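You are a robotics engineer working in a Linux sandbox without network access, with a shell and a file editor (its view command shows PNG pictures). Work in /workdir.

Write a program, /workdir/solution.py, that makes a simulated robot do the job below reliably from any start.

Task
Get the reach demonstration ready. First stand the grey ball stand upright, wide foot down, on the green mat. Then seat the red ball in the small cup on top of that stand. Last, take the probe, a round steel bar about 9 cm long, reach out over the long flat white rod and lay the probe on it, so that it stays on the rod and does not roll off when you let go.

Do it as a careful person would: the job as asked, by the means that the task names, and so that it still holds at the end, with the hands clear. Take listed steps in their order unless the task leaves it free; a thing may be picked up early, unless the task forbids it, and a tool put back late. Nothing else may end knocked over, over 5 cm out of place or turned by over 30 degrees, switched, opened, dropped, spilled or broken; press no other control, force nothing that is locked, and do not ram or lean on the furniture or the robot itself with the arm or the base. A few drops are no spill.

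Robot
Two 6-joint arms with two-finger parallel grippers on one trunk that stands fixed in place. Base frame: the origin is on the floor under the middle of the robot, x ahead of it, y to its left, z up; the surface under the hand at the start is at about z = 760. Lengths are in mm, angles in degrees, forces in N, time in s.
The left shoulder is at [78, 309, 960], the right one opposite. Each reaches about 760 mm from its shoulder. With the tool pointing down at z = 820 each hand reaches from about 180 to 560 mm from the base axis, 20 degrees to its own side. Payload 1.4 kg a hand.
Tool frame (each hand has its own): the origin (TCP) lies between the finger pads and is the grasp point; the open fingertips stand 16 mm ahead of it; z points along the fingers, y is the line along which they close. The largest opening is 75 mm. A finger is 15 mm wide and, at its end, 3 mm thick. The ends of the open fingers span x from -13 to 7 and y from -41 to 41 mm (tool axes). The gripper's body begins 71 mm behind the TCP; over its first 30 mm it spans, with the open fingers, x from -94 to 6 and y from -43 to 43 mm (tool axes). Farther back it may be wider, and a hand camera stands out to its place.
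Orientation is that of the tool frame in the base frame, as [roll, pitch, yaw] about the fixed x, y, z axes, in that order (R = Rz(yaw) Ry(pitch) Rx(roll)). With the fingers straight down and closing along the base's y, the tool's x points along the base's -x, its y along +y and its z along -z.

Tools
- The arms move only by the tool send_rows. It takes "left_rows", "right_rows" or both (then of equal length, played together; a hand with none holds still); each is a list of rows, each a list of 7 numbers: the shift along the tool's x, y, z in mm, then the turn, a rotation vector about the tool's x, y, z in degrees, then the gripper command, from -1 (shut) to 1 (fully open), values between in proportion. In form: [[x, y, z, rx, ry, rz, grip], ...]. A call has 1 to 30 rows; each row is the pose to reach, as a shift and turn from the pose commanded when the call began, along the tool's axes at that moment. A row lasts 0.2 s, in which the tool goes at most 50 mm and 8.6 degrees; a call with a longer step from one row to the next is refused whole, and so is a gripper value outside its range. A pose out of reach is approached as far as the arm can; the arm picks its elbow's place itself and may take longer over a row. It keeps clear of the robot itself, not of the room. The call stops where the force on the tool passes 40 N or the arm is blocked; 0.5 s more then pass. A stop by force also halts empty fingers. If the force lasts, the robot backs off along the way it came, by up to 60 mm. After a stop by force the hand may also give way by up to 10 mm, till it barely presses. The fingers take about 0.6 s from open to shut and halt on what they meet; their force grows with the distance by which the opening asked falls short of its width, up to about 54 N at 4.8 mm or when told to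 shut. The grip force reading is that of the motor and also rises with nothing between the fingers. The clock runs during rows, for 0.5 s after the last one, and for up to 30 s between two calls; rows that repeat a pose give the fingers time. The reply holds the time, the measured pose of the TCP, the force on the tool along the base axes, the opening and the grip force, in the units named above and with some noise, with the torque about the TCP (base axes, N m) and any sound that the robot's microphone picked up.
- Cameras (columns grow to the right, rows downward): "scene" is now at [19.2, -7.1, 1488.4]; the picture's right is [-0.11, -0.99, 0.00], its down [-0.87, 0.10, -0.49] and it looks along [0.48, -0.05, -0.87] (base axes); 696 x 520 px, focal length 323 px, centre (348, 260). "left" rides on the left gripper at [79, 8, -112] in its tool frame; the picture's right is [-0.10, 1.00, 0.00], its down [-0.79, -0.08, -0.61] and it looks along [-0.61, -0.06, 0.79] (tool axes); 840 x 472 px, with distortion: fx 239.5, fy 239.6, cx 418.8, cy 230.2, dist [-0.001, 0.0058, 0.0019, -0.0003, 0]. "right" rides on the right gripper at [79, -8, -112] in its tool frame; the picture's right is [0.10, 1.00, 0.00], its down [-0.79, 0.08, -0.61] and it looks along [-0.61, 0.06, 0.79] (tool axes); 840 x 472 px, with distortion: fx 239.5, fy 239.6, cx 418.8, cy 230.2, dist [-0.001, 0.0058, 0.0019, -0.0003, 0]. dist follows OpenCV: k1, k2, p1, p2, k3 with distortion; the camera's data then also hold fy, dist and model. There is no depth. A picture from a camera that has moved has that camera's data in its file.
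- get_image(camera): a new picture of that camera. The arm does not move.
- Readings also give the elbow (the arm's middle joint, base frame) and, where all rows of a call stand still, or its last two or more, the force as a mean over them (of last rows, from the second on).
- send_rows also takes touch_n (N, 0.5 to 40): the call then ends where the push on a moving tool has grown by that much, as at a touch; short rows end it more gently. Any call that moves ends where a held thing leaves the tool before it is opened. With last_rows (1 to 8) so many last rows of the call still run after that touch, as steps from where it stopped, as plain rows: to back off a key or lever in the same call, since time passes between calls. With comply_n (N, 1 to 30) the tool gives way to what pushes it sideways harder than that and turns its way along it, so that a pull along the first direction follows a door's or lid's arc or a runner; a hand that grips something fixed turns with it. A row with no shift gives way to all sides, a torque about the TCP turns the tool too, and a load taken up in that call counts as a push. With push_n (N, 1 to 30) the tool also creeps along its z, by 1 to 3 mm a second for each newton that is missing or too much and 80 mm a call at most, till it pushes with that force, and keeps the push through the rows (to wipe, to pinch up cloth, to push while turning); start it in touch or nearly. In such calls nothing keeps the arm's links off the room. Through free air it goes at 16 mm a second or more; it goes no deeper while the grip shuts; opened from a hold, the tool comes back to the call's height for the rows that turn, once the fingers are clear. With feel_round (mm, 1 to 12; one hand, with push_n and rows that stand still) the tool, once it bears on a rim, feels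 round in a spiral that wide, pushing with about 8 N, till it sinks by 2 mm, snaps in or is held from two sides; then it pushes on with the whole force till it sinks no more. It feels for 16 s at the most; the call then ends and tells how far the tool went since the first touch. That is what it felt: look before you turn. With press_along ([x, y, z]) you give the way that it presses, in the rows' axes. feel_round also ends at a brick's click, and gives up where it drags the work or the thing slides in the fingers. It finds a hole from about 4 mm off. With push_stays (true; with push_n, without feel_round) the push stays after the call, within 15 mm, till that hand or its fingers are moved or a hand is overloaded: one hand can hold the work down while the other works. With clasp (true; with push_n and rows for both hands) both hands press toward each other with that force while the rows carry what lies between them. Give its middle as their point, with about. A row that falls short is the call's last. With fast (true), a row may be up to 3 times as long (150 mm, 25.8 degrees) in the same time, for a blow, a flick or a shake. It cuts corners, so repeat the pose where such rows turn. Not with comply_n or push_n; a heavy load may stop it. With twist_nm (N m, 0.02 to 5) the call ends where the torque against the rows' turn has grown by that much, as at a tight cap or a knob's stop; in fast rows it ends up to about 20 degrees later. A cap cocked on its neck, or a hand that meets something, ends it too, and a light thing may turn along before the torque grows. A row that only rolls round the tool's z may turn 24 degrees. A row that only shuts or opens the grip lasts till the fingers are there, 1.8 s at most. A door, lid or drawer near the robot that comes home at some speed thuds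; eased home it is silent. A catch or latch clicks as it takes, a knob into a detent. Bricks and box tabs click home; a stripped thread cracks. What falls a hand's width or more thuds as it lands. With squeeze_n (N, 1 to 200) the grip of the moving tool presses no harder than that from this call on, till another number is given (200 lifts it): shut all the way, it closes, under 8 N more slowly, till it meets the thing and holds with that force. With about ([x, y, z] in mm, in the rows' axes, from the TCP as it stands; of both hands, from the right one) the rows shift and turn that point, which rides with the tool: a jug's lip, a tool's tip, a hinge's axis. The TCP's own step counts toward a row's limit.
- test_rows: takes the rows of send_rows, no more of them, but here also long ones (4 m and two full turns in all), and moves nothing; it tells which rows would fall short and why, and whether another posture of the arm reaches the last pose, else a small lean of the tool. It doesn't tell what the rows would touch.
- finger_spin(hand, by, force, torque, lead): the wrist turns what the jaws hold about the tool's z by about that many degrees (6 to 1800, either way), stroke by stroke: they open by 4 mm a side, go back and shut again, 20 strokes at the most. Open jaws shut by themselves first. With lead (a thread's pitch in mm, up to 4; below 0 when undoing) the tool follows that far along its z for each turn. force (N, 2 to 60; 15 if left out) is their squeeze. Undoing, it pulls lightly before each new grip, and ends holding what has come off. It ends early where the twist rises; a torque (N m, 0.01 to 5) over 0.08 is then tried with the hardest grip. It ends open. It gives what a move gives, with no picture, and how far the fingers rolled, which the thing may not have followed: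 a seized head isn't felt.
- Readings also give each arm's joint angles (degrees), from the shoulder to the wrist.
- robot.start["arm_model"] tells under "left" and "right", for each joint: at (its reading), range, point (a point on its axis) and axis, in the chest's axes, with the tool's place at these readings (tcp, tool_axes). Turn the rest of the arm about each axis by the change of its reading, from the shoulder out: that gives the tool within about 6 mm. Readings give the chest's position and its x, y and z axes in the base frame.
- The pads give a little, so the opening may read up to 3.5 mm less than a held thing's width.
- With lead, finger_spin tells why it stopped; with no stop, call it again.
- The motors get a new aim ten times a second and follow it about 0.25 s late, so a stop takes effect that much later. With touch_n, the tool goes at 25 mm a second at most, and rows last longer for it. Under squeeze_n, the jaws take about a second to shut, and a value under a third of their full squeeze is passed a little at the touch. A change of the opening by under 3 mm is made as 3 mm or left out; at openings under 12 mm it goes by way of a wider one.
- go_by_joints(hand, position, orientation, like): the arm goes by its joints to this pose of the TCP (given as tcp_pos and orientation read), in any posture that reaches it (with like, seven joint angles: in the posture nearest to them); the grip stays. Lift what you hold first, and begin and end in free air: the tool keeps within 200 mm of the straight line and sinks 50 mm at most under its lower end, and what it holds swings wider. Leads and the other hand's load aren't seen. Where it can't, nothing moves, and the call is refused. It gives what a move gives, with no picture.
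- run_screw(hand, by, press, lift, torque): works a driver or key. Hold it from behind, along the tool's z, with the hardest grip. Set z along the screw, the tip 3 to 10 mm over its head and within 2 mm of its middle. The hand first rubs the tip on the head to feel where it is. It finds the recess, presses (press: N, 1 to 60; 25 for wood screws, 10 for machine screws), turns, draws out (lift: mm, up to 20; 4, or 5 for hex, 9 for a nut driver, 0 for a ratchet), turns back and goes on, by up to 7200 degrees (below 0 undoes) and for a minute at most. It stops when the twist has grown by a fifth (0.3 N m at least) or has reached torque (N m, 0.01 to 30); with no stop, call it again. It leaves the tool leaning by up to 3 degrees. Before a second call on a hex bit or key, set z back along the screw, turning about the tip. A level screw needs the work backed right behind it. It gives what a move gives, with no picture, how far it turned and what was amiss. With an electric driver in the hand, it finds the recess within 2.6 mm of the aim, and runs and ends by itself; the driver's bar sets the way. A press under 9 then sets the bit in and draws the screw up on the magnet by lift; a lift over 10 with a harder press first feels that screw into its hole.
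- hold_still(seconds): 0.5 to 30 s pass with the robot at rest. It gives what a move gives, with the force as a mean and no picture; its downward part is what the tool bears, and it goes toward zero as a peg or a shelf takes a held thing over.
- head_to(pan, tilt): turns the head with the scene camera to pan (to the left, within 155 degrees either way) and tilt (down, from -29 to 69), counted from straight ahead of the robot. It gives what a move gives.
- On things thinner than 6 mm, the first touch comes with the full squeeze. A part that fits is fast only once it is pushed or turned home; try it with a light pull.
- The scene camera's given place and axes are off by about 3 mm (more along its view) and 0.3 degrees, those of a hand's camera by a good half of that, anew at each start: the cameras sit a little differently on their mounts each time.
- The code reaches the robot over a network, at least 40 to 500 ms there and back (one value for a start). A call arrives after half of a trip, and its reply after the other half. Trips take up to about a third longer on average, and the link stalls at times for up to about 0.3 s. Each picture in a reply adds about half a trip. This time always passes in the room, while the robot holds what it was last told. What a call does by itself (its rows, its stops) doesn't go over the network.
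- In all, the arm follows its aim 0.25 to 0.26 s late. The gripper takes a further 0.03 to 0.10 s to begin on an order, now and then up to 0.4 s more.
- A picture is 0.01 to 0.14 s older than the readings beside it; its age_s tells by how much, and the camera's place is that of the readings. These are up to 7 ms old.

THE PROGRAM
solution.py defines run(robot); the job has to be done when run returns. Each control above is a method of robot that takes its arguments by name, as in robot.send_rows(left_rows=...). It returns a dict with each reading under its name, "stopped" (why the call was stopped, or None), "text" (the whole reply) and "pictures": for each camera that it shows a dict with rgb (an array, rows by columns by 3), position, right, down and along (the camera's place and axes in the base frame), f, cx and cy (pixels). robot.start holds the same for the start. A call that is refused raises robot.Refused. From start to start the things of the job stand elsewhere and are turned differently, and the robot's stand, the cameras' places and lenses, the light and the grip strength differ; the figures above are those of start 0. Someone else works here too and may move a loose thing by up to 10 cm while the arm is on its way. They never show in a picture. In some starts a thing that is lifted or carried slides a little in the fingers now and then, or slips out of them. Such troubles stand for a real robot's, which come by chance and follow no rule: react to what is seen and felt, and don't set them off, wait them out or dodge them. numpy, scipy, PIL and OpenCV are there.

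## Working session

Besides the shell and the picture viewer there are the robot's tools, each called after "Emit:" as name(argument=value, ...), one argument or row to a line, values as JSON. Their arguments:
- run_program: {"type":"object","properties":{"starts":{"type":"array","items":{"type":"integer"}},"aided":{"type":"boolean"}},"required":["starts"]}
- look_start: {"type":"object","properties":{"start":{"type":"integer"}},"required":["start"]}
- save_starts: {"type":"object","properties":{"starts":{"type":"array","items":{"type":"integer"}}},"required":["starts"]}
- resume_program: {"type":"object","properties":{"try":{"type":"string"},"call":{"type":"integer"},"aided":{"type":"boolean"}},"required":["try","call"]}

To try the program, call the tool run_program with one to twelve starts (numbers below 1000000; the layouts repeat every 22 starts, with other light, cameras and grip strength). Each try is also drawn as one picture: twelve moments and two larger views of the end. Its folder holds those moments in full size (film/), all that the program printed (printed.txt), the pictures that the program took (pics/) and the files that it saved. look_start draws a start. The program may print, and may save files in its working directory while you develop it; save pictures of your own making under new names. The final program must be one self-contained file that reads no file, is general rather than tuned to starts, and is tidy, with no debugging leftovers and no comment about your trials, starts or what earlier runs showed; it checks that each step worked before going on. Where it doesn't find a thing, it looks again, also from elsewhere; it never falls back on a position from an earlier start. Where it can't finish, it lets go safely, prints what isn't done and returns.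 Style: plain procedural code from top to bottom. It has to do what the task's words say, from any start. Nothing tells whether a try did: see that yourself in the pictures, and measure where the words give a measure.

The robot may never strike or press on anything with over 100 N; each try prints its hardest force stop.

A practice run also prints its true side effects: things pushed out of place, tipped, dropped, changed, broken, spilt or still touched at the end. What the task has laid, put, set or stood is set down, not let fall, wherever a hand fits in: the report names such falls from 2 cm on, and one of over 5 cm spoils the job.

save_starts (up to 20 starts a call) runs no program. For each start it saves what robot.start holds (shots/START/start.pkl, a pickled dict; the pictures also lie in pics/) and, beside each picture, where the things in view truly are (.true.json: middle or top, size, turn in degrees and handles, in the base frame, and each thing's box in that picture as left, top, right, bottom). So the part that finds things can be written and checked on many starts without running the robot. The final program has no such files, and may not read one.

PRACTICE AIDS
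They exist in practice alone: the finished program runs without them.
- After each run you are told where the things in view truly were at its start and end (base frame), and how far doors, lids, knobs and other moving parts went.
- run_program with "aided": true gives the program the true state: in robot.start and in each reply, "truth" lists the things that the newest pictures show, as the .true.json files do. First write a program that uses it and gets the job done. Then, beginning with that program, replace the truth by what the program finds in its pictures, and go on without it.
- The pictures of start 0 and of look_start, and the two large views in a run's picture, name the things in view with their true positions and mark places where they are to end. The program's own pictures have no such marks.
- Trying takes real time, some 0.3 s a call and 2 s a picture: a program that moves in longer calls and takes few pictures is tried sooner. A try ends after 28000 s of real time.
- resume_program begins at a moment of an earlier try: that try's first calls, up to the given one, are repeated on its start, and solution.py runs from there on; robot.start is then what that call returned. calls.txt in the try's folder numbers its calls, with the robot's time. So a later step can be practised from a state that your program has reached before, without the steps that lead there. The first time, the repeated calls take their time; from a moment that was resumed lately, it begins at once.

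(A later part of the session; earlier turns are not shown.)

```bash
cd /workdir; ls -la . dev dev/src runs; cat dev/src/p1_head.py
```

```text
.:
total 40
drwxr-xr-x  7 agent agent 4096 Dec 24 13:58 .
drwxr-xr-x 22 root  root  4096 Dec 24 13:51 ..
drwxr-xr-x  3 agent agent 4096 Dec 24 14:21 dev
drwxr-xr-x  2 agent agent 4096 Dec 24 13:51 pics
drwxr-xr-x 12 agent agent 4096 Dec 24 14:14 runs
drwxr-xr-x 24 agent agent 4096 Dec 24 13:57 shots
-rw-r--r--  1 agent agent 5000 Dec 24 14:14 solution.py
drwxr-xr-x  3 agent agent 4096 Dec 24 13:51 start0
-rw-r--r--  1 agent agent  707 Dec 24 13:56 tab.py

dev:
total 536
drwxr-xr-x 3 agent agent   4096 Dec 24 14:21 .
drwxr-xr-x 7 agent agent   4096 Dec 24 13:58 ..
-rw-r--r-- 1 agent agent    418 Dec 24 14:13 a3.py
-rw-r--r-- 1 agent agent   1168 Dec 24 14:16 a4.py
-rw-r--r-- 1 agent agent    318 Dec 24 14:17 a5.py
-rw-r--r-- 1 agent agent   1186 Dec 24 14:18 a6.py
-rw-r--r-- 1 agent agent    865 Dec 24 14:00 e1.py
-rw-r--r-- 1 agent agent   1179 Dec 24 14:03 e2.py
-rw-r--r-- 1 agent agent   1494 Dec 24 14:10 e3.py
-rw-r--r-- 1 agent agent   1410 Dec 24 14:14 e4.py
-rw-r--r-- 1 agent agent 469431 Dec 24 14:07 fits.pkl
-rw-r--r-- 1 agent agent    741 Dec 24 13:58 k0.py
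-rw-r--r-- 1 agent agent   3590 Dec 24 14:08 lib0.py
-rw-r--r-- 1 agent agent   1735 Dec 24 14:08 m1.py
-rw-r--r-- 1 agent agent    457 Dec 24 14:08 m2.py
-rw-r--r-- 1 agent agent    679 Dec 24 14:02 mont.py
drwxr-xr-x 2 agent agent   4096 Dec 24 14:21 src
-rw-r--r-- 1 agent agent   1884 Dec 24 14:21 t_scene.py
-rw-r--r-- 1 agent agent   3127 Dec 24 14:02 v0.py
-rw-r--r-- 1 agent agent   2730 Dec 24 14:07 v1.py

dev/src:
total 32
drwxr-xr-x 2 agent agent  4096 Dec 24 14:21 .
drwxr-xr-x 3 agent agent  4096 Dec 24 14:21 ..
-rw-r--r-- 1 agent agent  4782 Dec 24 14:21 p1_head.py
-rw-r--r-- 1 agent agent 15307 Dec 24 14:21 p2_vision.py

runs:
total 48
drwxr-xr-x 12 agent agent 4096 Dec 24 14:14 .
drwxr-xr-x  7 agent agent 4096 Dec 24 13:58 ..
drwxr-xr-x  3 agent agent 4096 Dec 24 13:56 002_start1
drwxr-xr-x  4 agent agent 4096 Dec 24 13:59 004_start0
drwxr-xr-x  4 agent agent 4096 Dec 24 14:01 005_start5
drwxr-xr-x  4 agent agent 4096 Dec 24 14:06 006_start1
drwxr-xr-x  4 agent agent 4096 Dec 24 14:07 006_start12
drwxr-xr-x  4 agent agent 4096 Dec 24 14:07 006_start5
drwxr-xr-x  4 agent agent 4096 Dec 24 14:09 007_start1
drwxr-xr-x  4 agent agent 4096 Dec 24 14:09 007_start12
drwxr-xr-x  4 agent agent 4096 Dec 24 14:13 008_start1
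drwxr-xr-x  4 agent agent 4096 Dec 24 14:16 009_start13
"""Set up the reach demonstration: stand on the mat, ball in its cup, probe on the rod.

The scene camera finds the things roughly. The arms' readings are off by millimetres and
degrees, so every hand picture is first fitted to the mat's edges and grid, which tells where
the hand truly is, and the thing is then measured in that same picture.

Lengths are in mm and angles in degrees. A pose is [x, y, z, yaw, pitch, roll] of the TCP: all
angles 0 is fingers down with the hand camera on the robot's side, and pitch points them ahead.
"""
import cv2
import numpy as np
from scipy import ndimage
from scipy.spatial.transform import Rotation

# The things
TABLE_Z = 760.0
MAT_Z = TABLE_Z + 3
MAT_HALF = np.array([225.0, 151.0])
GRID_PITCH = 10.04
GRID_PHASE = np.array([0.5, 0.0])
FOOT_R, COLUMN_R, STAND_H = 26.0, 12.0, 62.0
BALL_R = 12.5
SEAT_H = STAND_H + 8.7
PROBE_R, PROBE_HALF = 8.0, 44.0
ROD_HALF, ROD_FLOOR_Z, ROD_TOP_Z = 227.0, TABLE_Z + 4, TABLE_Z + 8

# The robot
SIDE = {"left": 1, "right": -1}
SHOULDER_Z = 960.0
UPPER_ARM, FOREARM, FOREARM_BEND = 264.0, 252.24, 13.76
WRIST_LINK = 74.0
WRIST_TO_TCP = np.array([44.0, 0.0, 166.3])
FINGERS_DOWN = np.diag([-1.0, 1.0, -1.0])
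JOINT_LOW = np.array([-145.0, -85.0, FOREARM_BEND, -88.0, -88.0, -118.0])
JOINT_HIGH = np.array([145.0, 115.0, 175.0, 88.0, 88.0, 118.0])
JOINT_FRICTION = np.array([0.22, 0.75, 0.35, 0.2, 0.3, 0.22])
FULL_OPENING = 75.0
TIP_AHEAD = 16.0


# ---------------------------------------------------------------- geometry

def turn(axis, degrees):
    """Rotation matrix, or an array of them, about the axis "x", "y" or "z"."""
    angle = np.radians(np.asarray(degrees, float))
    k = "xyz".index(axis)
    i, j = (k + 1) % 3, (k + 2) % 3
    m = np.zeros(angle.shape + (3, 3))
    m[..., k, k] = 1
    m[..., i, i] = m[..., j, j] = np.cos(angle)
    m[..., j, i] = np.sin(angle)
    m[..., i, j] = -np.sin(angle)
    return m


def wrap(degrees, period=360.0):
    return (degrees + period / 2) % period - period / 2


def bearing(vector):
    return np.degrees(np.arctan2(vector[..., 1], vector[..., 0]))


def toward(degrees):
    """Level unit vector in that direction."""
    return turn("z", degrees)[..., 0]


def length(vector):
    return np.linalg.norm(vector, axis=-1)


def tool_axes(pose):
    return turn("z", pose[..., 3]) @ turn("x", pose[..., 5]) @ turn("y", -pose[..., 4]) @ FINGERS_DOWN


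def pose_from(place, axes):
    yaw, roll, pitch = Rotation.from_matrix(axes @ FINGERS_DOWN).as_euler("ZXY", degrees=True)
    return np.r_[place, yaw, -pitch, roll]


def shifted(pose, shift):
    moved = np.array(pose, float)
    moved[..., :3] += shift
    return moved


def arm_base(hand):
    return np.array([60.0, 300.0 * SIDE[hand], SHOULDER_Z])


def forward(hand, joints):
    """TCP, tool axes, and the place and axis of each of the six joints."""
    links = [(arm_base(hand), "z", 0), ([20, 0, 0], "y", 0), ([0, 0, UPPER_ARM], "y", -90),
             ([245, 0, 60], "y", -90), ([0, 0, -WRIST_LINK], "x", 0), ([0, 0, 0], "z", 0)]
    place, frame, places, axes = np.zeros(joints.shape[:-1] + (3,)), np.eye(3), [], []
    for k, (link, axis, zero) in enumerate(links):
        place = place + frame @ np.array(link, float)
        frame = frame @ turn(axis, joints[..., k] + zero)
        places.append(place)
        axes.append(frame[..., "xyz".index(axis)])
    frame = frame @ FINGERS_DOWN
    return place + frame @ WRIST_TO_TCP, frame, np.stack(places, -2), np.stack(axes, -2)


def inverse(hand, place, axes):
    """Joint angles with the elbow up. Out of reach, the elbow comes out beyond its limit."""
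    wrist = place - axes @ WRIST_TO_TCP - arm_base(hand)
    heading = bearing(wrist)
    m = turn("z", -heading) @ axes @ FINGERS_DOWN
    lean = np.arctan2(m[..., 0, 2], m[..., 2, 2])
    sideways = -np.arcsin(np.clip(m[..., 1, 2], -1, 1))
    spin = np.arctan2(m[..., 1, 0], m[..., 1, 1])
    out = length(wrist[..., :2]) - 20 + WRIST_LINK * np.sin(lean)
    up = wrist[..., 2] + WRIST_LINK * np.cos(lean)
    span = np.hypot(out, up)
    bend = np.arccos(np.clip((span ** 2 - UPPER_ARM ** 2 - FOREARM ** 2) / (2 * UPPER_ARM * FOREARM), -1, 1))
    shoulder = np.arctan2(out, up) - np.arctan2(FOREARM * np.sin(bend), UPPER_ARM + FOREARM * np.cos(bend))
    elbow = bend + np.radians(FOREARM_BEND)
    joints = np.degrees(np.stack([shoulder, elbow, lean - shoulder - elbow + np.pi, sideways, spin], -1))
    joints[..., 1] -= np.maximum(span - UPPER_ARM - FOREARM, 0)
    return np.concatenate([heading[..., None], joints], -1)


def joint_room(joints):
    """Degrees left to the nearest joint limit; the elbow has to stay well bent."""
    room = np.minimum(joints - JOINT_LOW, JOINT_HIGH - joints)
    room[..., 2] = (room[..., 2] - 8) / 3
    return room.min(-1)
```

```bash
cd /workdir; cat dev/src/p2_vision.py; cat dev/t_scene.py
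```

```text
# ---------------------------------------------------------------- pictures

def make_view(picture):
    """An undistorted picture, scaled so that the table is about 1 in every colour, and its camera."""
    lens = np.array([[picture["f"], 0, picture["cx"]], [0, picture.get("fy", picture["f"]), picture["cy"]], [0, 0, 1]])
    rgb = np.asarray(picture["rgb"], np.uint8)
    if "dist" in picture:
        rgb = cv2.undistort(rgb, lens, np.array(picture["dist"], float))
    rgb = cv2.GaussianBlur(rgb.astype(np.float32), (0, 0), 0.6)
    level = rgb.min(2)
    low, high = np.percentile(level, [70, 90])
    rgb /= rgb[(level >= low) & (level <= high)].mean(0) + 1
    u, _, v = np.linalg.svd(np.array([picture["right"], picture["down"], picture["along"]], float).T)
    r, g, b = cv2.split(cv2.GaussianBlur(rgb, (0, 0), 1))
    seen = np.zeros(level.shape, np.float32)
    seen[3:-3, 3:-3] = 1
    return {"rgb": rgb, "lens": lens, "axes": u @ v, "eye": np.array(picture["position"], float), "seen": seen,
            "green": (g - r > 0.25 * (g + r + 0.07)) & (g > 0.6 * b)}


def project(view, points):
    local = (points - view["eye"]) @ view["axes"]
    return (local / np.maximum(local[..., 2:], 1)) @ view["lens"][:2].T


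def rays(view, pixels):
    """Directions, in the camera's axes, in which these pixels look."""
    return np.concatenate([pixels, np.ones(pixels.shape[:-1] + (1,))], -1) @ np.linalg.inv(view["lens"]).T


def on_plane(view, pixels, z):
    way = rays(view, pixels) @ view["axes"].T
    return view["eye"] + way * (z - view["eye"][2]) / np.minimum(way[..., 2:], -1e-3)


def sample(image, pixels):
    flat = pixels.reshape(-1, 2)
    values = ndimage.map_coordinates(image, [flat[:, 1], flat[:, 0]], order=1, prefilter=False)
    return values.reshape(pixels.shape[:-1])


def slopes(image, blur):
    return [ndimage.gaussian_filter(image, blur, order=order) for order in ((0, 1), (1, 0))]


def from_above(view, image, centre, yaw, half, step):
    """The image laid on the level plane through centre, with its columns running along yaw."""
    count = np.round(np.array(half) / step).astype(int)
    along, across = step * toward(yaw), step * toward(yaw + 90)
    corner = centre - count[0] * along - count[1] * across
    warp = view["lens"] @ view["axes"].T @ np.stack([along, across, corner - view["eye"]], 1)
    size = tuple(int(n) for n in 2 * count + 1)
    flat = cv2.warpPerspective(image, warp, size, flags=cv2.INTER_LINEAR | cv2.WARP_INVERSE_MAP)
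    flat[np.add.outer(warp[2, 1] * np.arange(size[1]), warp[2, 0] * np.arange(size[0])) + warp[2, 2] < 1] = 0
    return flat, lambda row, column: corner + column * along + row * across


def box_mean(image, step, size, offset=(0, 0)):
    """For each cell of a view from above, the mean over a box of that size at that offset from it."""
    cells = tuple(2 * int(s / step / 2) + 1 for s in size)
    shift = np.float32([[1, 0, -offset[0] / step], [0, 1, -offset[1] / step]])
    return cv2.warpAffine(cv2.blur(image, cells), shift, image.shape[1::-1])


def outline(mask, image):
    """Sub-pixel edge points round a mask, their outward normals and the image's value just outside."""
    mask = mask.astype(np.uint8)
    rows, columns = np.nonzero(mask - cv2.erode(mask, np.ones((3, 3), np.uint8)))
    normals = -np.stack([s[rows, columns] for s in slopes(mask.astype(np.float32), 2)], 1)
    normals /= length(normals)[:, None] + 1e-9
    points = np.stack([columns, rows], 1).astype(float)
    offsets = np.arange(-2.5, 5.1, 0.5)
    profile = sample(image, points[:, None] + offsets[:, None] * normals[:, None])
    rise = np.maximum(np.diff(profile), 0) ** 3 + 1e-12
    middle = rise @ (offsets[1:] - 0.25) / rise.sum(1)
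    return points + middle[:, None] * normals, normals, profile[:, -1]


# ---------------------------------------------------------------- the mat

def on_mat(mat, points):
    """Points in the mat's own axes: along its length, and across."""
    return ((points - mat["centre"]) @ turn("z", mat["yaw"]))[..., :2]


def inside_mat(mat, points):
    """How far points lie inside the mat's edge."""
    return (MAT_HALF - np.abs(on_mat(mat, points))).min(-1)


def mat_edges(view):
    """Pixels where the mat borders on the bright table, and their outward normals."""
    green = cv2.morphologyEx(view["green"].astype(np.uint8), cv2.MORPH_OPEN, np.ones((3, 3), np.uint8))
    points, normals, outside = outline(green, view["rgb"][..., 0])
    keep = (outside > 0.5) & (sample(view["seen"], points) > 0.99)
    return points[keep], normals[keep]


def grid_lines(view):
    """Pixels on the mat's bright grid lines, and their normals."""
    image = np.log(view["rgb"][..., 1] + view["rgb"][..., 2] + 0.1)
    dx, dy, xx, xy, yy = (ndimage.gaussian_filter(image, 0.9, order=o) for o in ((0, 1), (1, 0), (0, 2), (1, 1), (2, 0)))
    spread = np.hypot((xx - yy) / 2, xy)
    curve = (xx + yy) / 2 - spread
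    angle = (np.arctan2(2 * xy, xx - yy) + np.pi) / 2
    shift = (dx * np.cos(angle) + dy * np.sin(angle)) / np.maximum(-curve, 1e-6)
    inner = cv2.erode(view["green"].astype(np.uint8), np.ones((5, 5), np.uint8)) * view["seen"] > 0
    rows, columns = np.nonzero(inner & (curve < -0.013) & (np.abs(shift) < 0.55) & (np.abs(curve + 2 * spread) < -0.35 * curve))
    normals = np.stack([np.cos(angle[rows, columns]), np.sin(angle[rows, columns])], 1)
    return np.stack([columns, rows], 1) + normals * shift[rows, columns, None], normals


def find_mat(view):
    """The mat in a scene picture. Its "whole" tells whether enough of its edge was in view."""
    count, labels, stats, _ = cv2.connectedComponentsWithStats(view["green"].astype(np.uint8))
    if count < 2 or stats[1:, cv2.CC_STAT_AREA].max() < 500:
        return None
    rows, columns = np.nonzero(labels == 1 + stats[1:, cv2.CC_STAT_AREA].argmax())
    area = on_plane(view, np.stack([columns, rows], 1).astype(float), MAT_Z)
    centre, size, yaw = cv2.minAreaRect(area[:, :2].astype(np.float32))
    mat = {"centre": np.r_[centre, MAT_Z], "yaw": yaw + 90 * (size[0] < size[1])}
    edge = on_plane(view, mat_edges(view)[0], MAT_Z)
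    for tolerance in (15, 8, 5, 5):
        local = on_mat(mat, edge)
        beyond = np.abs(local) - MAT_HALF
        side, gap = beyond.argmax(1), beyond.max(1)
        normal = np.sign(local) * np.eye(2)[side]
        near = np.abs(gap) < tolerance
        slope = np.c_[normal, local[:, 0] * normal[:, 1] - local[:, 1] * normal[:, 0], np.ones(len(gap))]
        dx, dy, spin, _ = np.linalg.lstsq(slope[near], gap[near], rcond=None)[0]
        mat = {"centre": mat["centre"] + turn("z", mat["yaw"]) @ [dx, dy, 0], "yaw": mat["yaw"] + np.degrees(spin)}
    sides = [(near & (normal @ way > 0)).sum() for way in ([1, 0], [-1, 0], [0, 1], [0, -1])]
    mat["whole"] = sorted(sides)[1] > 30 and np.abs(np.sort(size) - 2 * np.sort(MAT_HALF)).max() < 30
    return mat


# ---------------------------------------------------------------- the other things

def red_balls(view):
    """Centre of every round red patch, placed by the ball's known size."""
    r, g, b = cv2.split(view["rgb"])
    redness = r - np.maximum(g, b)
    red = (redness > 0.4 * r + 0.04) & (g < 1.6 * b + 0.1) & (b < 1.6 * g + 0.1)
    count, labels, stats, _ = cv2.connectedComponentsWithStats(red.astype(np.uint8))
    balls = []
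    for k in 1 + np.flatnonzero(stats[1:, cv2.CC_STAT_AREA] >= 20):
        left, top, width, height, _ = stats[k]
        left, top = max(left - 8, 0), max(top - 8, 0)
        window = np.s_[top:top + height + 16, left:left + width + 16]
        points = outline(ndimage.binary_fill_holes(labels[window] == k), -redness[window])[0] + [left, top]
        ways = rays(view, points)
        ways /= length(ways)[:, None]
        weight = 1e-3 + sample(view["seen"], points)
        for tolerance in (3, 2, 1, 0.6, 0.6, 0.6):
            axis = np.linalg.lstsq(ways * weight[:, None], weight, rcond=None)[0]
            radius = np.arccos(min(1 / length(axis), 1 - 1e-6))
            gap = (np.arccos(np.clip(ways @ axis / length(axis), -1, 1)) - radius) * view["lens"][0, 0]
            weight = (1e-3 + sample(view["seen"], points)) / (1 + (np.minimum(gap, 0) / tolerance) ** 2)
        if np.mean(np.abs(gap) < 1) > 0.4:
            balls.append(view["eye"] + view["axes"] @ axis / length(axis) * BALL_R / np.sin(radius))
    return balls


def find_ball(view, mat, near, within):
    """The red ball that lies on the mat or the table closest to that place."""
    found = []
    for centre in red_balls(view):
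        way = centre - view["eye"]
        lying = on_plane(view, project(view, centre), MAT_Z + BALL_R)
        if inside_mat(mat, lying) < 0:
            lying = on_plane(view, project(view, centre), TABLE_Z + BALL_R)
        if abs(length(lying - view["eye"]) / length(way) - 1) < 0.06 + length(way) / 5000:
            found.append(lying)
    found = [ball for ball in found if length(ball - near) < within]
    return min(found, key=lambda ball: length(ball - near)) if found else None


def edge_match(view, slope, points, outward, faint):
    """How well the picture's edges run along these outline points: 1 for all, 0 for none."""
    pixels = project(view, points)
    tangent = project(view, points + outward) - pixels
    tangent /= length(tangent)[..., None] + 1e-9
    dx, dy = sample(slope[0], pixels), sample(slope[1], pixels)
    along = dx * tangent[..., 0] + dy * tangent[..., 1]
    match = (dx ** 2 + dy ** 2 - 2 * along ** 2) / (dx ** 2 + dy ** 2 + faint ** 2)
    return (match * sample(view["seen"], pixels)).mean(-1)


def stand_match(view, slope, feet, tops, faint):
    """Edge match of stands with their foot's and their rim's centre at these places."""
    ring = toward(np.arange(0, 360, 18))
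    runs = ring @ turn("z", 90).T
    axis = tops - feet
    side = np.cross(axis, feet - view["eye"])
    side *= COLUMN_R / length(side)[:, None]
    column = np.stack([feet + h * axis + s * side for h in (0.45, 0.6, 0.75, 0.9) for s in (-1, 1)], 1)
    return (0.5 * edge_match(view, slope, feet[:, None] + FOOT_R * ring + [0, 0, 2], runs, faint)
            + 0.3 * edge_match(view, slope, tops[:, None] + COLUMN_R * ring, runs, faint)
            + 0.2 * edge_match(view, slope, column, axis[:, None] / STAND_H, faint))


def square(half, step):
    """Level offsets that fill a square."""
    x, y = np.meshgrid(*2 * [np.arange(-half, half + step / 2, step)])
    return np.stack([x.ravel(), y.ravel(), 0 * x.ravel()], 1)


def find_stand(view, mat, near, within):
    """The upright stand near that place: the centres of its foot and of its rim."""
    r, g, b = cv2.split(view["rgb"])
    grey = ((r > 0.12) & (r < 0.75) & (g < 1.4 * r + 0.02) & (b > 0.95 * r) & (b < 1.7 * r + 0.02)) * view["seen"]
    level = np.log(r + 0.25)
    upright = np.array([0, 0, STAND_H])
    feet = near + square(within, 3)
    feet[:, 2] = TABLE_Z + (MAT_Z - TABLE_Z) * np.clip(inside_mat(mat, feet) / FOOT_R / 2 + 0.7, 0, 1)
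    feet = feet[sample(grey, project(view, feet + upright / 2)) > 0.5]
    inner = np.r_[18 * toward(np.arange(0, 360, 45)) + [0, 0, 5], np.outer([0.3, 0.5, 0.7, 0.8], upright)]
    filled = sample(grey, project(view, feet[:, None] + inner)).mean(1)
    feet, filled = feet[filled > 0.6], filled[filled > 0.6]
    if not len(feet):
        return None
    blur = max(1.0, 2 * view["lens"][0, 0] / length(near - view["eye"]))
    foot = feet[np.argmax(filled * stand_match(view, slopes(level, blur), feet, feet + upright, 0.05 / blur))]
    top, slope = foot + upright, slopes(level, 0.8)
    for step in (1.5, 0.5, 0.25):
        tries = square(3 * step, step)
        top = top + tries[np.argmax(stand_match(view, slope, foot + 0 * tries, top + tries, 0.08))]
        foot = foot + tries[np.argmax(stand_match(view, slope, foot + tries, top + 0 * tries, 0.08))]
    score = stand_match(view, slope, foot[None], top[None], 0.03)[0]
    return {"foot": foot, "top": top, "score": score} if score > 0.4 else None


def probe_match(flat, step):
    """Views from above in which a short bar along the rows stands out from quiet surroundings."""
    level, black, seen = cv2.split(flat)
    dx, dy = (s / step for s in slopes(level, 1.2 / step))
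    busy = (dx ** 2 + dy ** 2) / (dx ** 2 + dy ** 2 + 0.025 ** 2) * seen
    lengthwise = (dy ** 2 - dx ** 2) / (dx ** 2 + dy ** 2 + 0.025 ** 2) * seen
    sides = np.minimum(*(box_mean(lengthwise, step, (84, 7), (0, s)) for s in (-7, 7)))
    beside = sum(box_mean(busy, step, (88, 12), (0, s)) for s in (-22, 22))
    beyond = sum(box_mean(busy, step, (16, 16), (s, 0)) for s in (-58, 58))
    body = box_mean(busy - 2 * black, step, (92, 20))
    return (sides + body) / 2 - 0.3 * beside - 0.3 * beyond


def rod_match(flat, step, piece):
    """Views from above in which two thin lines along the rows enclose a plain white strip."""
    level, white, seen = cv2.split(flat)
    dy = box_mean(slopes(level, 1.2 / step)[1] / step, step, (30, 0))
    line = dy ** 2 / (dy ** 2 + 0.006 ** 2) * seen
    rims = np.minimum(*(box_mean(line, step, (piece, 7), (0, s)) for s in (-19, 19)))
    strip = box_mean(white * seen * (1 - line), step, (piece, 18))
    beside = sum(box_mean(line, step, (piece, 10), (0, s)) for s in (-34, 34))
    return (rims - 0.25 * beside) * strip


def best_bar(view, layers, match, near, half, step, yaws):
    """The place and yaw, first coarsely and then finely, at which a match function is highest."""
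    yaw_step = yaws[1] - yaws[0]
    for _ in range(2):
        tries = []
        for yaw in yaws:
            flat, place = from_above(view, layers, near, yaw, np.add(half[0], half[1]), step)
            score = match(flat, step)
            border = np.round(np.array(half[1]) / step).astype(int)
            score = score[border[1]:-border[1], border[0]:-border[0]]
            row, column = np.unravel_index(score.argmax(), score.shape)
            tries.append({"score": score.max(), "centre": place(row + border[1], column + border[0]), "yaw": yaw})
        best = max(tries, key=lambda bar: bar["score"])
        near, half, step = best["centre"], (np.minimum(half[0], (12, 6)), half[1]), step / 2
        yaws = best["yaw"] + yaw_step * np.linspace(-0.8, 0.8, 9)
    return best


def find_probe(view, near, within):
    """The probe's centre and yaw, lying level at the height of that place."""
    red = view["rgb"][..., 0]
    black = (view["rgb"].max(2) < 0.22) & ~view["green"]
    layers = np.dstack([np.log(red + 0.25), black, cv2.erode(view["seen"], np.ones((5, 5)))]).astype(np.float32)
    step = 1.2 if within < 200 else 2.0
    probe = best_bar(view, layers, probe_match, near, ((within, within), (70, 32)), step, np.arange(0, 180, 10))
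    return probe if probe["score"] > 0.3 else None


def find_rod(view, near, within, yaws, piece=2 * ROD_HALF - 14):
    """Centre and yaw of the rod, or of a piece of it."""
    grey = view["rgb"].mean(2)
    layers = np.dstack([np.log(grey + 0.05), grey > 0.55, cv2.erode(view["seen"], np.ones((5, 5)))]).astype(np.float32)
    step = 1.0 if max(within) < 200 else 2.5
    rod = best_bar(view, layers, lambda flat, size: rod_match(flat, size, piece), np.r_[near[:2], ROD_TOP_Z - 2],
                   (within, (piece / 2 + 5, 45)), step, yaws)
    return rod if rod["score"] > 0.2 else None


import pickle,json,glob,time,sys,numpy as np
src=''.join(open(f).read() for f in sorted(glob.glob('src/p[12]_*.py'))); exec(src)
np.set_printoptions(precision=1,suppress=True,linewidth=170)
def truth(s):
    T={}
    for c in ['scene','left','right']:
        for t in json.load(open(f'../shots/{s}/pics/000_{c}.true.json'))['things']: T.setdefault(t['name'],t)
    return T
items=[(f,pickle.load(open(f'../runs/{f}/log.pkl','rb'))[0]['pic'],truth(int(f.split('start')[1]))) for f in ('006_start5','006_start1','006_start12','009_start13')]
items+=[(s,pickle.load(open(f'../shots/{s}/start.pkl','rb'))['pictures']['scene'],truth(s)) for s in (0,2,3,4,6,7,9,11,14,15,16,17,18,19,20,21)]
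for name,pic,T in items:
    t0=time.time(); v=make_view(pic); mat=find_mat(v); c=lambda n:np.array(T[n]['centre'],float)
    out=[f"{name} mat {(mat['centre']-c('green grid mat'))[:2]} {wrap(mat['yaw']-T['green grid mat']['yaw']-90,180):.1f} {int(mat['whole'])}"]
    mat2={'centre':c('green grid mat'),'yaw':T['green grid mat']['yaw']+90}
    if not mat['whole']: mat=mat2
    mid=mat['centre']*[.75,.75,1]
    b=find_ball(v,mat,mat['centre'],900); out.append('ball '+('-' if b is None else str((b-c('red ball'))[:2])))
    st=find_stand(v,mat,mid,450); out.append('stand '+('-' if st is None else f"{((st['foot']+st['top'])/2-c('grey ball stand'))[:2]} {st['score']:.2f}")); t1=time.time()
    p=find_probe(v,np.r_[mid[:2],768],500); out.append('probe '+('-' if p is None else f"{(p['centre']-c('steel probe'))[:2]} {wrap(p['yaw']-T['steel probe']['yaw'],180):.0f} {p['score']:.2f}")); t2=time.time()
    r=find_rod(v,mid,(350,350),np.arange(0,180,2.)); out.append('rod '+('-' if r is None else f"{((r['centre']-c('white rod'))@turn('z',r['yaw']))[:2]} {wrap(r['yaw']-T['white rod']['yaw'],180):.1f} {r['score']:.2f}"))
    print(' | '.join(out),f'{t1-t0:.1f} {t2-t1:.1f} {time.time()-t2:.1f}')
```

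```bash
cd /workdir; cat dev/lib0.py; cat dev/mont.py; cat dev/v0.py; cat dev/v1.py
```

```text
import numpy as np, pickle, time, math
from scipy.spatial.transform import Rotation as Ro
np.set_printoptions(precision=1,suppress=True,linewidth=160)
SIDE={'left':1,'right':-1}
DOWN=np.diag([-1.,1,-1])
def rot(axis,deg): return Ro.from_euler(axis,deg,degrees=True).as_matrix()
def tool(yaw,tilt=0,heading=None):
    """fingers down, turned by yaw, then leaned towards heading by tilt"""
    if heading is None: heading=yaw
    return rot('z',heading)@rot('y',-tilt)@rot('z',yaw-heading)@DOWN
def ik(hand,p,R):
    s=SIDE[hand]
    w=p-R@[44,0,166.3]-[60,300*s,960]
    a1=math.degrees(math.atan2(w[1],w[0]))
    phi,a6,a7=Ro.from_matrix(rot('z',-a1)@R@DOWN).as_euler('YXZ',degrees=True)
    f=math.radians(phi)
    r=math.hypot(w[0],w[1])-20+74*math.sin(f); h=w[2]+74*math.cos(f)
    d=math.hypot(r,h); L1,L2=264,252.24
    if d>L1+L2-0.01: return None
    q2=math.degrees(math.atan2(r,h)-math.acos((L1**2+d*d-L2**2)/(2*L1*d)))
    q4=13.76+math.degrees(math.acos((d*d-L1**2-L2**2)/(2*L1*L2)))
    return np.array([-s*a1,q2,0,q4,phi-q2-q4+270-90,90+s*a6,s*a7])
def pose(r,hand):
    return np.array(r[hand+'_tcp_pos'],float),Ro.from_euler('xyz',r[hand+'_orientation'],degrees=True).as_matrix()
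S={}
LOG=[]
def begin(robot):
    S['r']=robot.start; S['robot']=robot; S['grip']={'left':1,'right':1}; S['truth']={}
    for t in robot.start.get('truth',[]): S['truth'][t['name']]=t
def note(r):
    for t in r.get('truth',[]): S['truth'][t['name']]=t
def move(hand,p,R=None,step=30,turn=7,hold=0,**kw):
    p0,R0=pose(S['r'],hand)
    if R is None: R=R0
    d=R0.T@(np.array(p)-p0); v=np.degrees(Ro.from_matrix(R0.T@R).as_rotvec())
    n=min(30-hold,max(1,int(np.ceil(max(np.linalg.norm(d)/step,np.linalg.norm(v)/turn)))))
    rows=[[*map(float,d*k/n),*map(float,v*k/n),S['grip'][hand]] for k in list(range(1,n+1))+[n]*hold]
    r=S['robot'].send_rows(**{hand+'_rows':rows},**kw); S['r']=r; note(r)
    p1,R1=pose(r,hand)
    print(f"t={r['time']} {hand} to",np.array(p),'err',p1-p,np.degrees(Ro.from_matrix(R1@R.T).as_rotvec()),'F',r[hand+'_wrist_force'],'w',r[hand+'_width'],'q',np.array(r[hand+'_joint angles']),r['stopped'])
    return r
def grip(hand,width,n=1,**kw):
    S['grip'][hand]=float(np.clip(width/37.5-1,-1,1))
    r=S['robot'].send_rows(**{hand+'_rows':[[0,0,0,0,0,0,S['grip'][hand]]]*n},**kw); S['r']=r; note(r)
    print(f"t={r['time']} {hand} grip",width,'->',r[hand+'_width'],r[hand+'_gripper_force'],np.array(r[hand+'_tcp_pos']),r['stopped'])
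    return r
def snap(cam,tag=''):
    r=S['robot'].get_image(camera=cam); note(r)
    LOG.append(dict(tag=tag,cam=cam,pic=r['pictures'][cam],r={k:v for k,v in S['r'].items() if k not in('pictures','truth','arm_model')},truth=dict(S['truth'])))
    return r['pictures'][cam]
def save(): pickle.dump(LOG,open('log.pkl','wb'))
def heading(hand,p): return math.degrees(math.atan2(p[1]-300*SIDE[hand],p[0]-60))
def least_tilt(hand,p,yaw=None,q4=45):
    h=heading(hand,p)
    for t in range(0,60,2):
        R=tool(h if yaw is None else yaw,t,h); q=ik(hand,np.array(p,float),R)
        if q is not None and q[3]>=q4 and q[4]<85: return R,t
    return None,None
def fk(hand,q):
    s=SIDE[hand]
    steps=[([60,300*s,960],'z',-s*q[0]),([20,0,0],'y',q[1]),([0,0,264],'y',q[3]-90),([245,0,60],'y',q[4]-90),([0,0,-74],'x',s*(q[5]-90)),([0,0,0],'z',s*q[6])]
    p=np.zeros(3);R=np.eye(3)
    for d,a,t in steps: p=p+R@d;R=R@rot(a,t)
    return p+R@[-44,0,-166.3],R@DOWN
import builtins
_OUT=[]
def print(*a): _OUT.append(' '.join(map(str,a)))
def save(): pickle.dump(LOG,open('log.pkl','wb')); open('out.txt','w').write('\n'.join(_OUT))
import sys,pickle,numpy as np,cv2
def montage(ims,cols,out='/tmp/a.png',scale=1,tags=None):
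    h=max(i.shape[0] for i in ims);w=max(i.shape[1] for i in ims)
    rows=(len(ims)+cols-1)//cols
    W=np.zeros((rows*h,cols*w,3),np.uint8)
    for k,i in enumerate(ims):
        if i.ndim==2: i=np.dstack([i]*3)
        i=np.ascontiguousarray(np.clip(i,0,255).astype(np.uint8))
        if tags: cv2.putText(i,str(tags[k]),(3,14),0,0.5,(255,255,0),1,cv2.LINE_AA)
        W[k//cols*h:k//cols*h+i.shape[0],k%cols*w:k%cols*w+i.shape[1]]=i
    if scale!=1: W=cv2.resize(W,None,fx=scale,fy=scale,interpolation=cv2.INTER_AREA if scale<1 else cv2.INTER_CUBIC)
    cv2.imwrite(out,W[...,::-1])
import numpy as np,cv2,pickle
from scipy.spatial.transform import Rotation as Ro
from scipy.optimize import least_squares
from scipy import ndimage as ndi
from lib0 import pose,rot
def axes(pic): 
    A=np.array([pic['right'],pic['down'],pic['along']],float).T
    u,_,v=np.linalg.svd(A); return u@v
def Kd(pic): return np.array([[pic['f'],0,pic['cx']],[0,pic.get('fy',pic['f']),pic['cy']],[0,0,1.]]),np.array(pic.get('dist',np.zeros(5)),float)
def undist(pic):
    K,d=Kd(pic); return cv2.undistort(pic['rgb'],K,d)
def proj(K,R,p,X):
    c=(np.asarray(X)-p)@R
    return c[...,:2]/np.maximum(c[...,2:],1)*[K[0,0],K[1,1]]+K[:2,2]
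def rays(K,uv): 
    uv=np.asarray(uv,float); return np.concatenate([(uv-K[:2,2])/[K[0,0],K[1,1]],np.ones(uv.shape[:-1]+(1,))],-1)
def hit(K,R,p,uv,z):
    d=rays(K,uv)@R.T; return p+d*((z-p[2])/d[...,2:])
def ortho(img,K,R,p,c,yaw,w,h,res,z):
    gx,gy=np.meshgrid(np.arange(-w/2,w/2,res)+res/2,np.arange(-h/2,h/2,res)+res/2)
    X=np.stack([gx,-gy,0*gx],-1)@rot('z',yaw).T+[c[0],c[1],z]
    uv=proj(K,R,p,X).astype(np.float32)
    return cv2.remap(img,uv[...,0],uv[...,1],cv2.INTER_LINEAR)
def teal(img):
    f=cv2.GaussianBlur(img.astype(np.float32),(0,0),1)
    r,g,b=f[...,0],f[...,1],f[...,2]
    return ((g-r)/(g+r+12)>0.25)&(g>0.6*b)
def edgefit(pic,tcp,mat):
    img=undist(pic);K,_=Kd(pic);R0=axes(pic);p0=np.array(pic['position'])
    m=teal(img); m=cv2.morphologyEx(m.astype(np.uint8),cv2.MORPH_OPEN,np.ones((3,3)))
    g=cv2.GaussianBlur(img[...,0].astype(np.float32),(0,0),1)
    ms=cv2.GaussianBlur(m.astype(np.float32),(0,0),2)
    ys,xs=np.nonzero(m-cv2.erode(m,np.ones((3,3))))
    n=-np.stack([cv2.Sobel(ms,-1,1,0)[ys,xs],cv2.Sobel(ms,-1,0,1)[ys,xs]],1); n/=np.linalg.norm(n,axis=1,keepdims=True)+1e-9
    uv=np.stack([xs,ys],1).astype(float); t=np.arange(-3,7.01,.5)
    P=uv[:,None]+t[None,:,None]*n[:,None]
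    v=ndi.map_coordinates(g,[P[...,1],P[...,0]],order=1,mode='nearest')
    ok=v[:,-1]>0.55*np.percentile(g,75)
    dv=np.maximum(np.diff(v,axis=1),0)**2; tm=(dv*(t[1:]+t[:-1])/2).sum(1)/(dv.sum(1)+1e-9)
    uv=(uv+tm[:,None]*n)[ok]
    c=np.array(mat['centre'],float);M=rot('z',mat['yaw'])
    def cam(x):
        Q=Ro.from_rotvec(np.radians(x[3:])).as_matrix(); return Q@R0,tcp+x[:3]+Q@(p0-tcp)
    def res(x,s):
        R,p=cam(x); X=hit(K,R,p,uv,763); L=(X-c)@M
        e=np.maximum(np.abs(L[:,0])-151,np.abs(L[:,1])-225)/np.linalg.norm(X-p,axis=1)**2*(p[2]-763)*240
        return np.r_[np.sign(e)*np.sqrt(np.log1p((e/s)**2))*s*0.5,x[:3]/8,x[3:]/5]
    x=np.zeros(6)
    for s in (10,3,1): x=least_squares(res,x,args=(s,)).x
    return x,cam(x),uv
if __name__=='__main__':
    from mont import *
    np.set_printoptions(precision=1,suppress=True)
    L=pickle.load(open('../runs/005_start5/log.pkl','rb')); ims=[]
    for l in L[1:]:
        tcp,Rt=pose(l['r'],l['cam']); mat=l['truth']['green grid mat']
        x,(R,p),uv=edgefit(l['pic'],tcp,mat)
        print(l['cam'],l['tag'],x,'tool',Rt.T@x[3:],len(uv))
        ims.append(ortho(undist(l['pic']),Kd(l['pic'])[0],R,p,mat['centre'],mat['yaw'],340,490,0.7,763)*1.5)
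    montage([ims[i] for i in (2,3,4,5)],4)
from v0 import *
PITCH=10.04
def ridges(img):
    f=img.astype(np.float32); g=np.log(f[...,1]+f[...,2]+15)
    m=cv2.erode(teal(img).astype(np.uint8),np.ones((5,5)))>0
    s=1.0
    gx,gy,xx,xy,yy=[ndi.gaussian_filter(g,s,order=o) for o in ((0,1),(1,0),(0,2),(1,1),(2,0))]
    root=np.hypot((xx-yy)/2,xy); lam=(xx+yy)/2-root; other=lam+2*root
    a=0.5*np.arctan2(2*xy,xx-yy)+np.pi/2; nx,ny=np.cos(a),np.sin(a)
    t=-(gx*nx+gy*ny)/np.minimum(lam,-1e-6)
    ok=m&(lam<-0.015)&(np.abs(t)<0.55)&(np.abs(other)<0.35*-lam)
    ys,xs=np.nonzero(ok)
    n=np.stack([nx[ok],ny[ok]],1)
    return np.stack([xs,ys],1)+n*t[ok][:,None],n
def gridfit(pic,tcp,mat):
    x,_,uv=edgefit(pic,tcp,mat)
    img=undist(pic);K,_=Kd(pic);R0=axes(pic);p0=np.array(pic['position'])
    c=np.array(mat['centre'],float);M=rot('z',mat['yaw'])
    g,n=ridges(img); k=np.random.default_rng(0).permutation(len(g))[:2500]; g,n=g[k],n[k]
    def cam(x):
        Q=Ro.from_rotvec(np.radians(x[3:])).as_matrix(); return Q@R0,tcp+x[:3]+Q@(p0-tcp)
    def loc(x,q): R,p=cam(x); return ((hit(K,R,p,q,763)-c)@M)[:,:2]
    for s in (2,1,.5,.4):
        L=loc(x,g); T=loc(x,g+n[:,::-1]*[1,-1])-L; T/=np.linalg.norm(T,axis=1,keepdims=True)
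        ax=np.argmin(np.abs(T),1); i=np.arange(len(g)); sc=np.abs((loc(x,g+n)-L)[i,ax])
        ok=(np.abs(T[i,ax])<0.2)&(sc<2)
        off=np.array([0,.5])[ax]; tgt=(np.round(L[i,ax]/PITCH-off)+off)*PITCH
        def res(x):
            R,p=cam(x); X=hit(K,R,p,uv,763); Le=(X-c)@M
            e=np.maximum(np.abs(Le[:,0])-151,np.abs(Le[:,1])-225)/np.linalg.norm(X-p,axis=1)**2*(p[2]-763)*240
            e=np.r_[e*.3,((loc(x,g)[i,ax]-tgt)/sc)[ok]]
            return np.r_[np.sign(e)*np.sqrt(np.log1p((e/s)**2))*s,x[:3]/8,x[3:]/5]
        o=least_squares(res,x); x=o.x
    e=((loc(x,g)[i,ax]-tgt)/sc)[ok]
    return x,cam(x),(ok.sum(),np.mean(np.abs(e)<.6) if ok.any() else 0,np.median(np.abs(e)) if ok.any() else 9)
if __name__=='__main__':
    import sys
    np.set_printoptions(precision=1,suppress=True)
    out={}
    for s in (5,1,12):
        L=pickle.load(open(f'../runs/006_start{s}/log.pkl','rb')); out[s]=[]
        last=None
        for k,l in enumerate(L[1:]):
            tcp,Rt=pose(l['r'],l['cam']); mat=l['truth']['green grid mat']
            st=l['truth']['grey ball stand']['centre']
            if st!=last: print('stand',s,k,l['r']['time'],st,tcp); last=st
            x,(R,p),q=gridfit(l['pic'],tcp,mat)
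            if s==5 and k<14: print(l['cam'],l['tag'],x,q[0],round(q[1],2),round(q[2],2),np.array(l['r'][l['cam']+'_joint angles']))
            out[s].append(dict(cam=l['cam'],tag=l['tag'],x=x,q=q,r=l['r'],pic={a:b for a,b in l['pic'].items() if a!='rgb'}))
    pickle.dump(out,open('fits.pkl','wb'))
```

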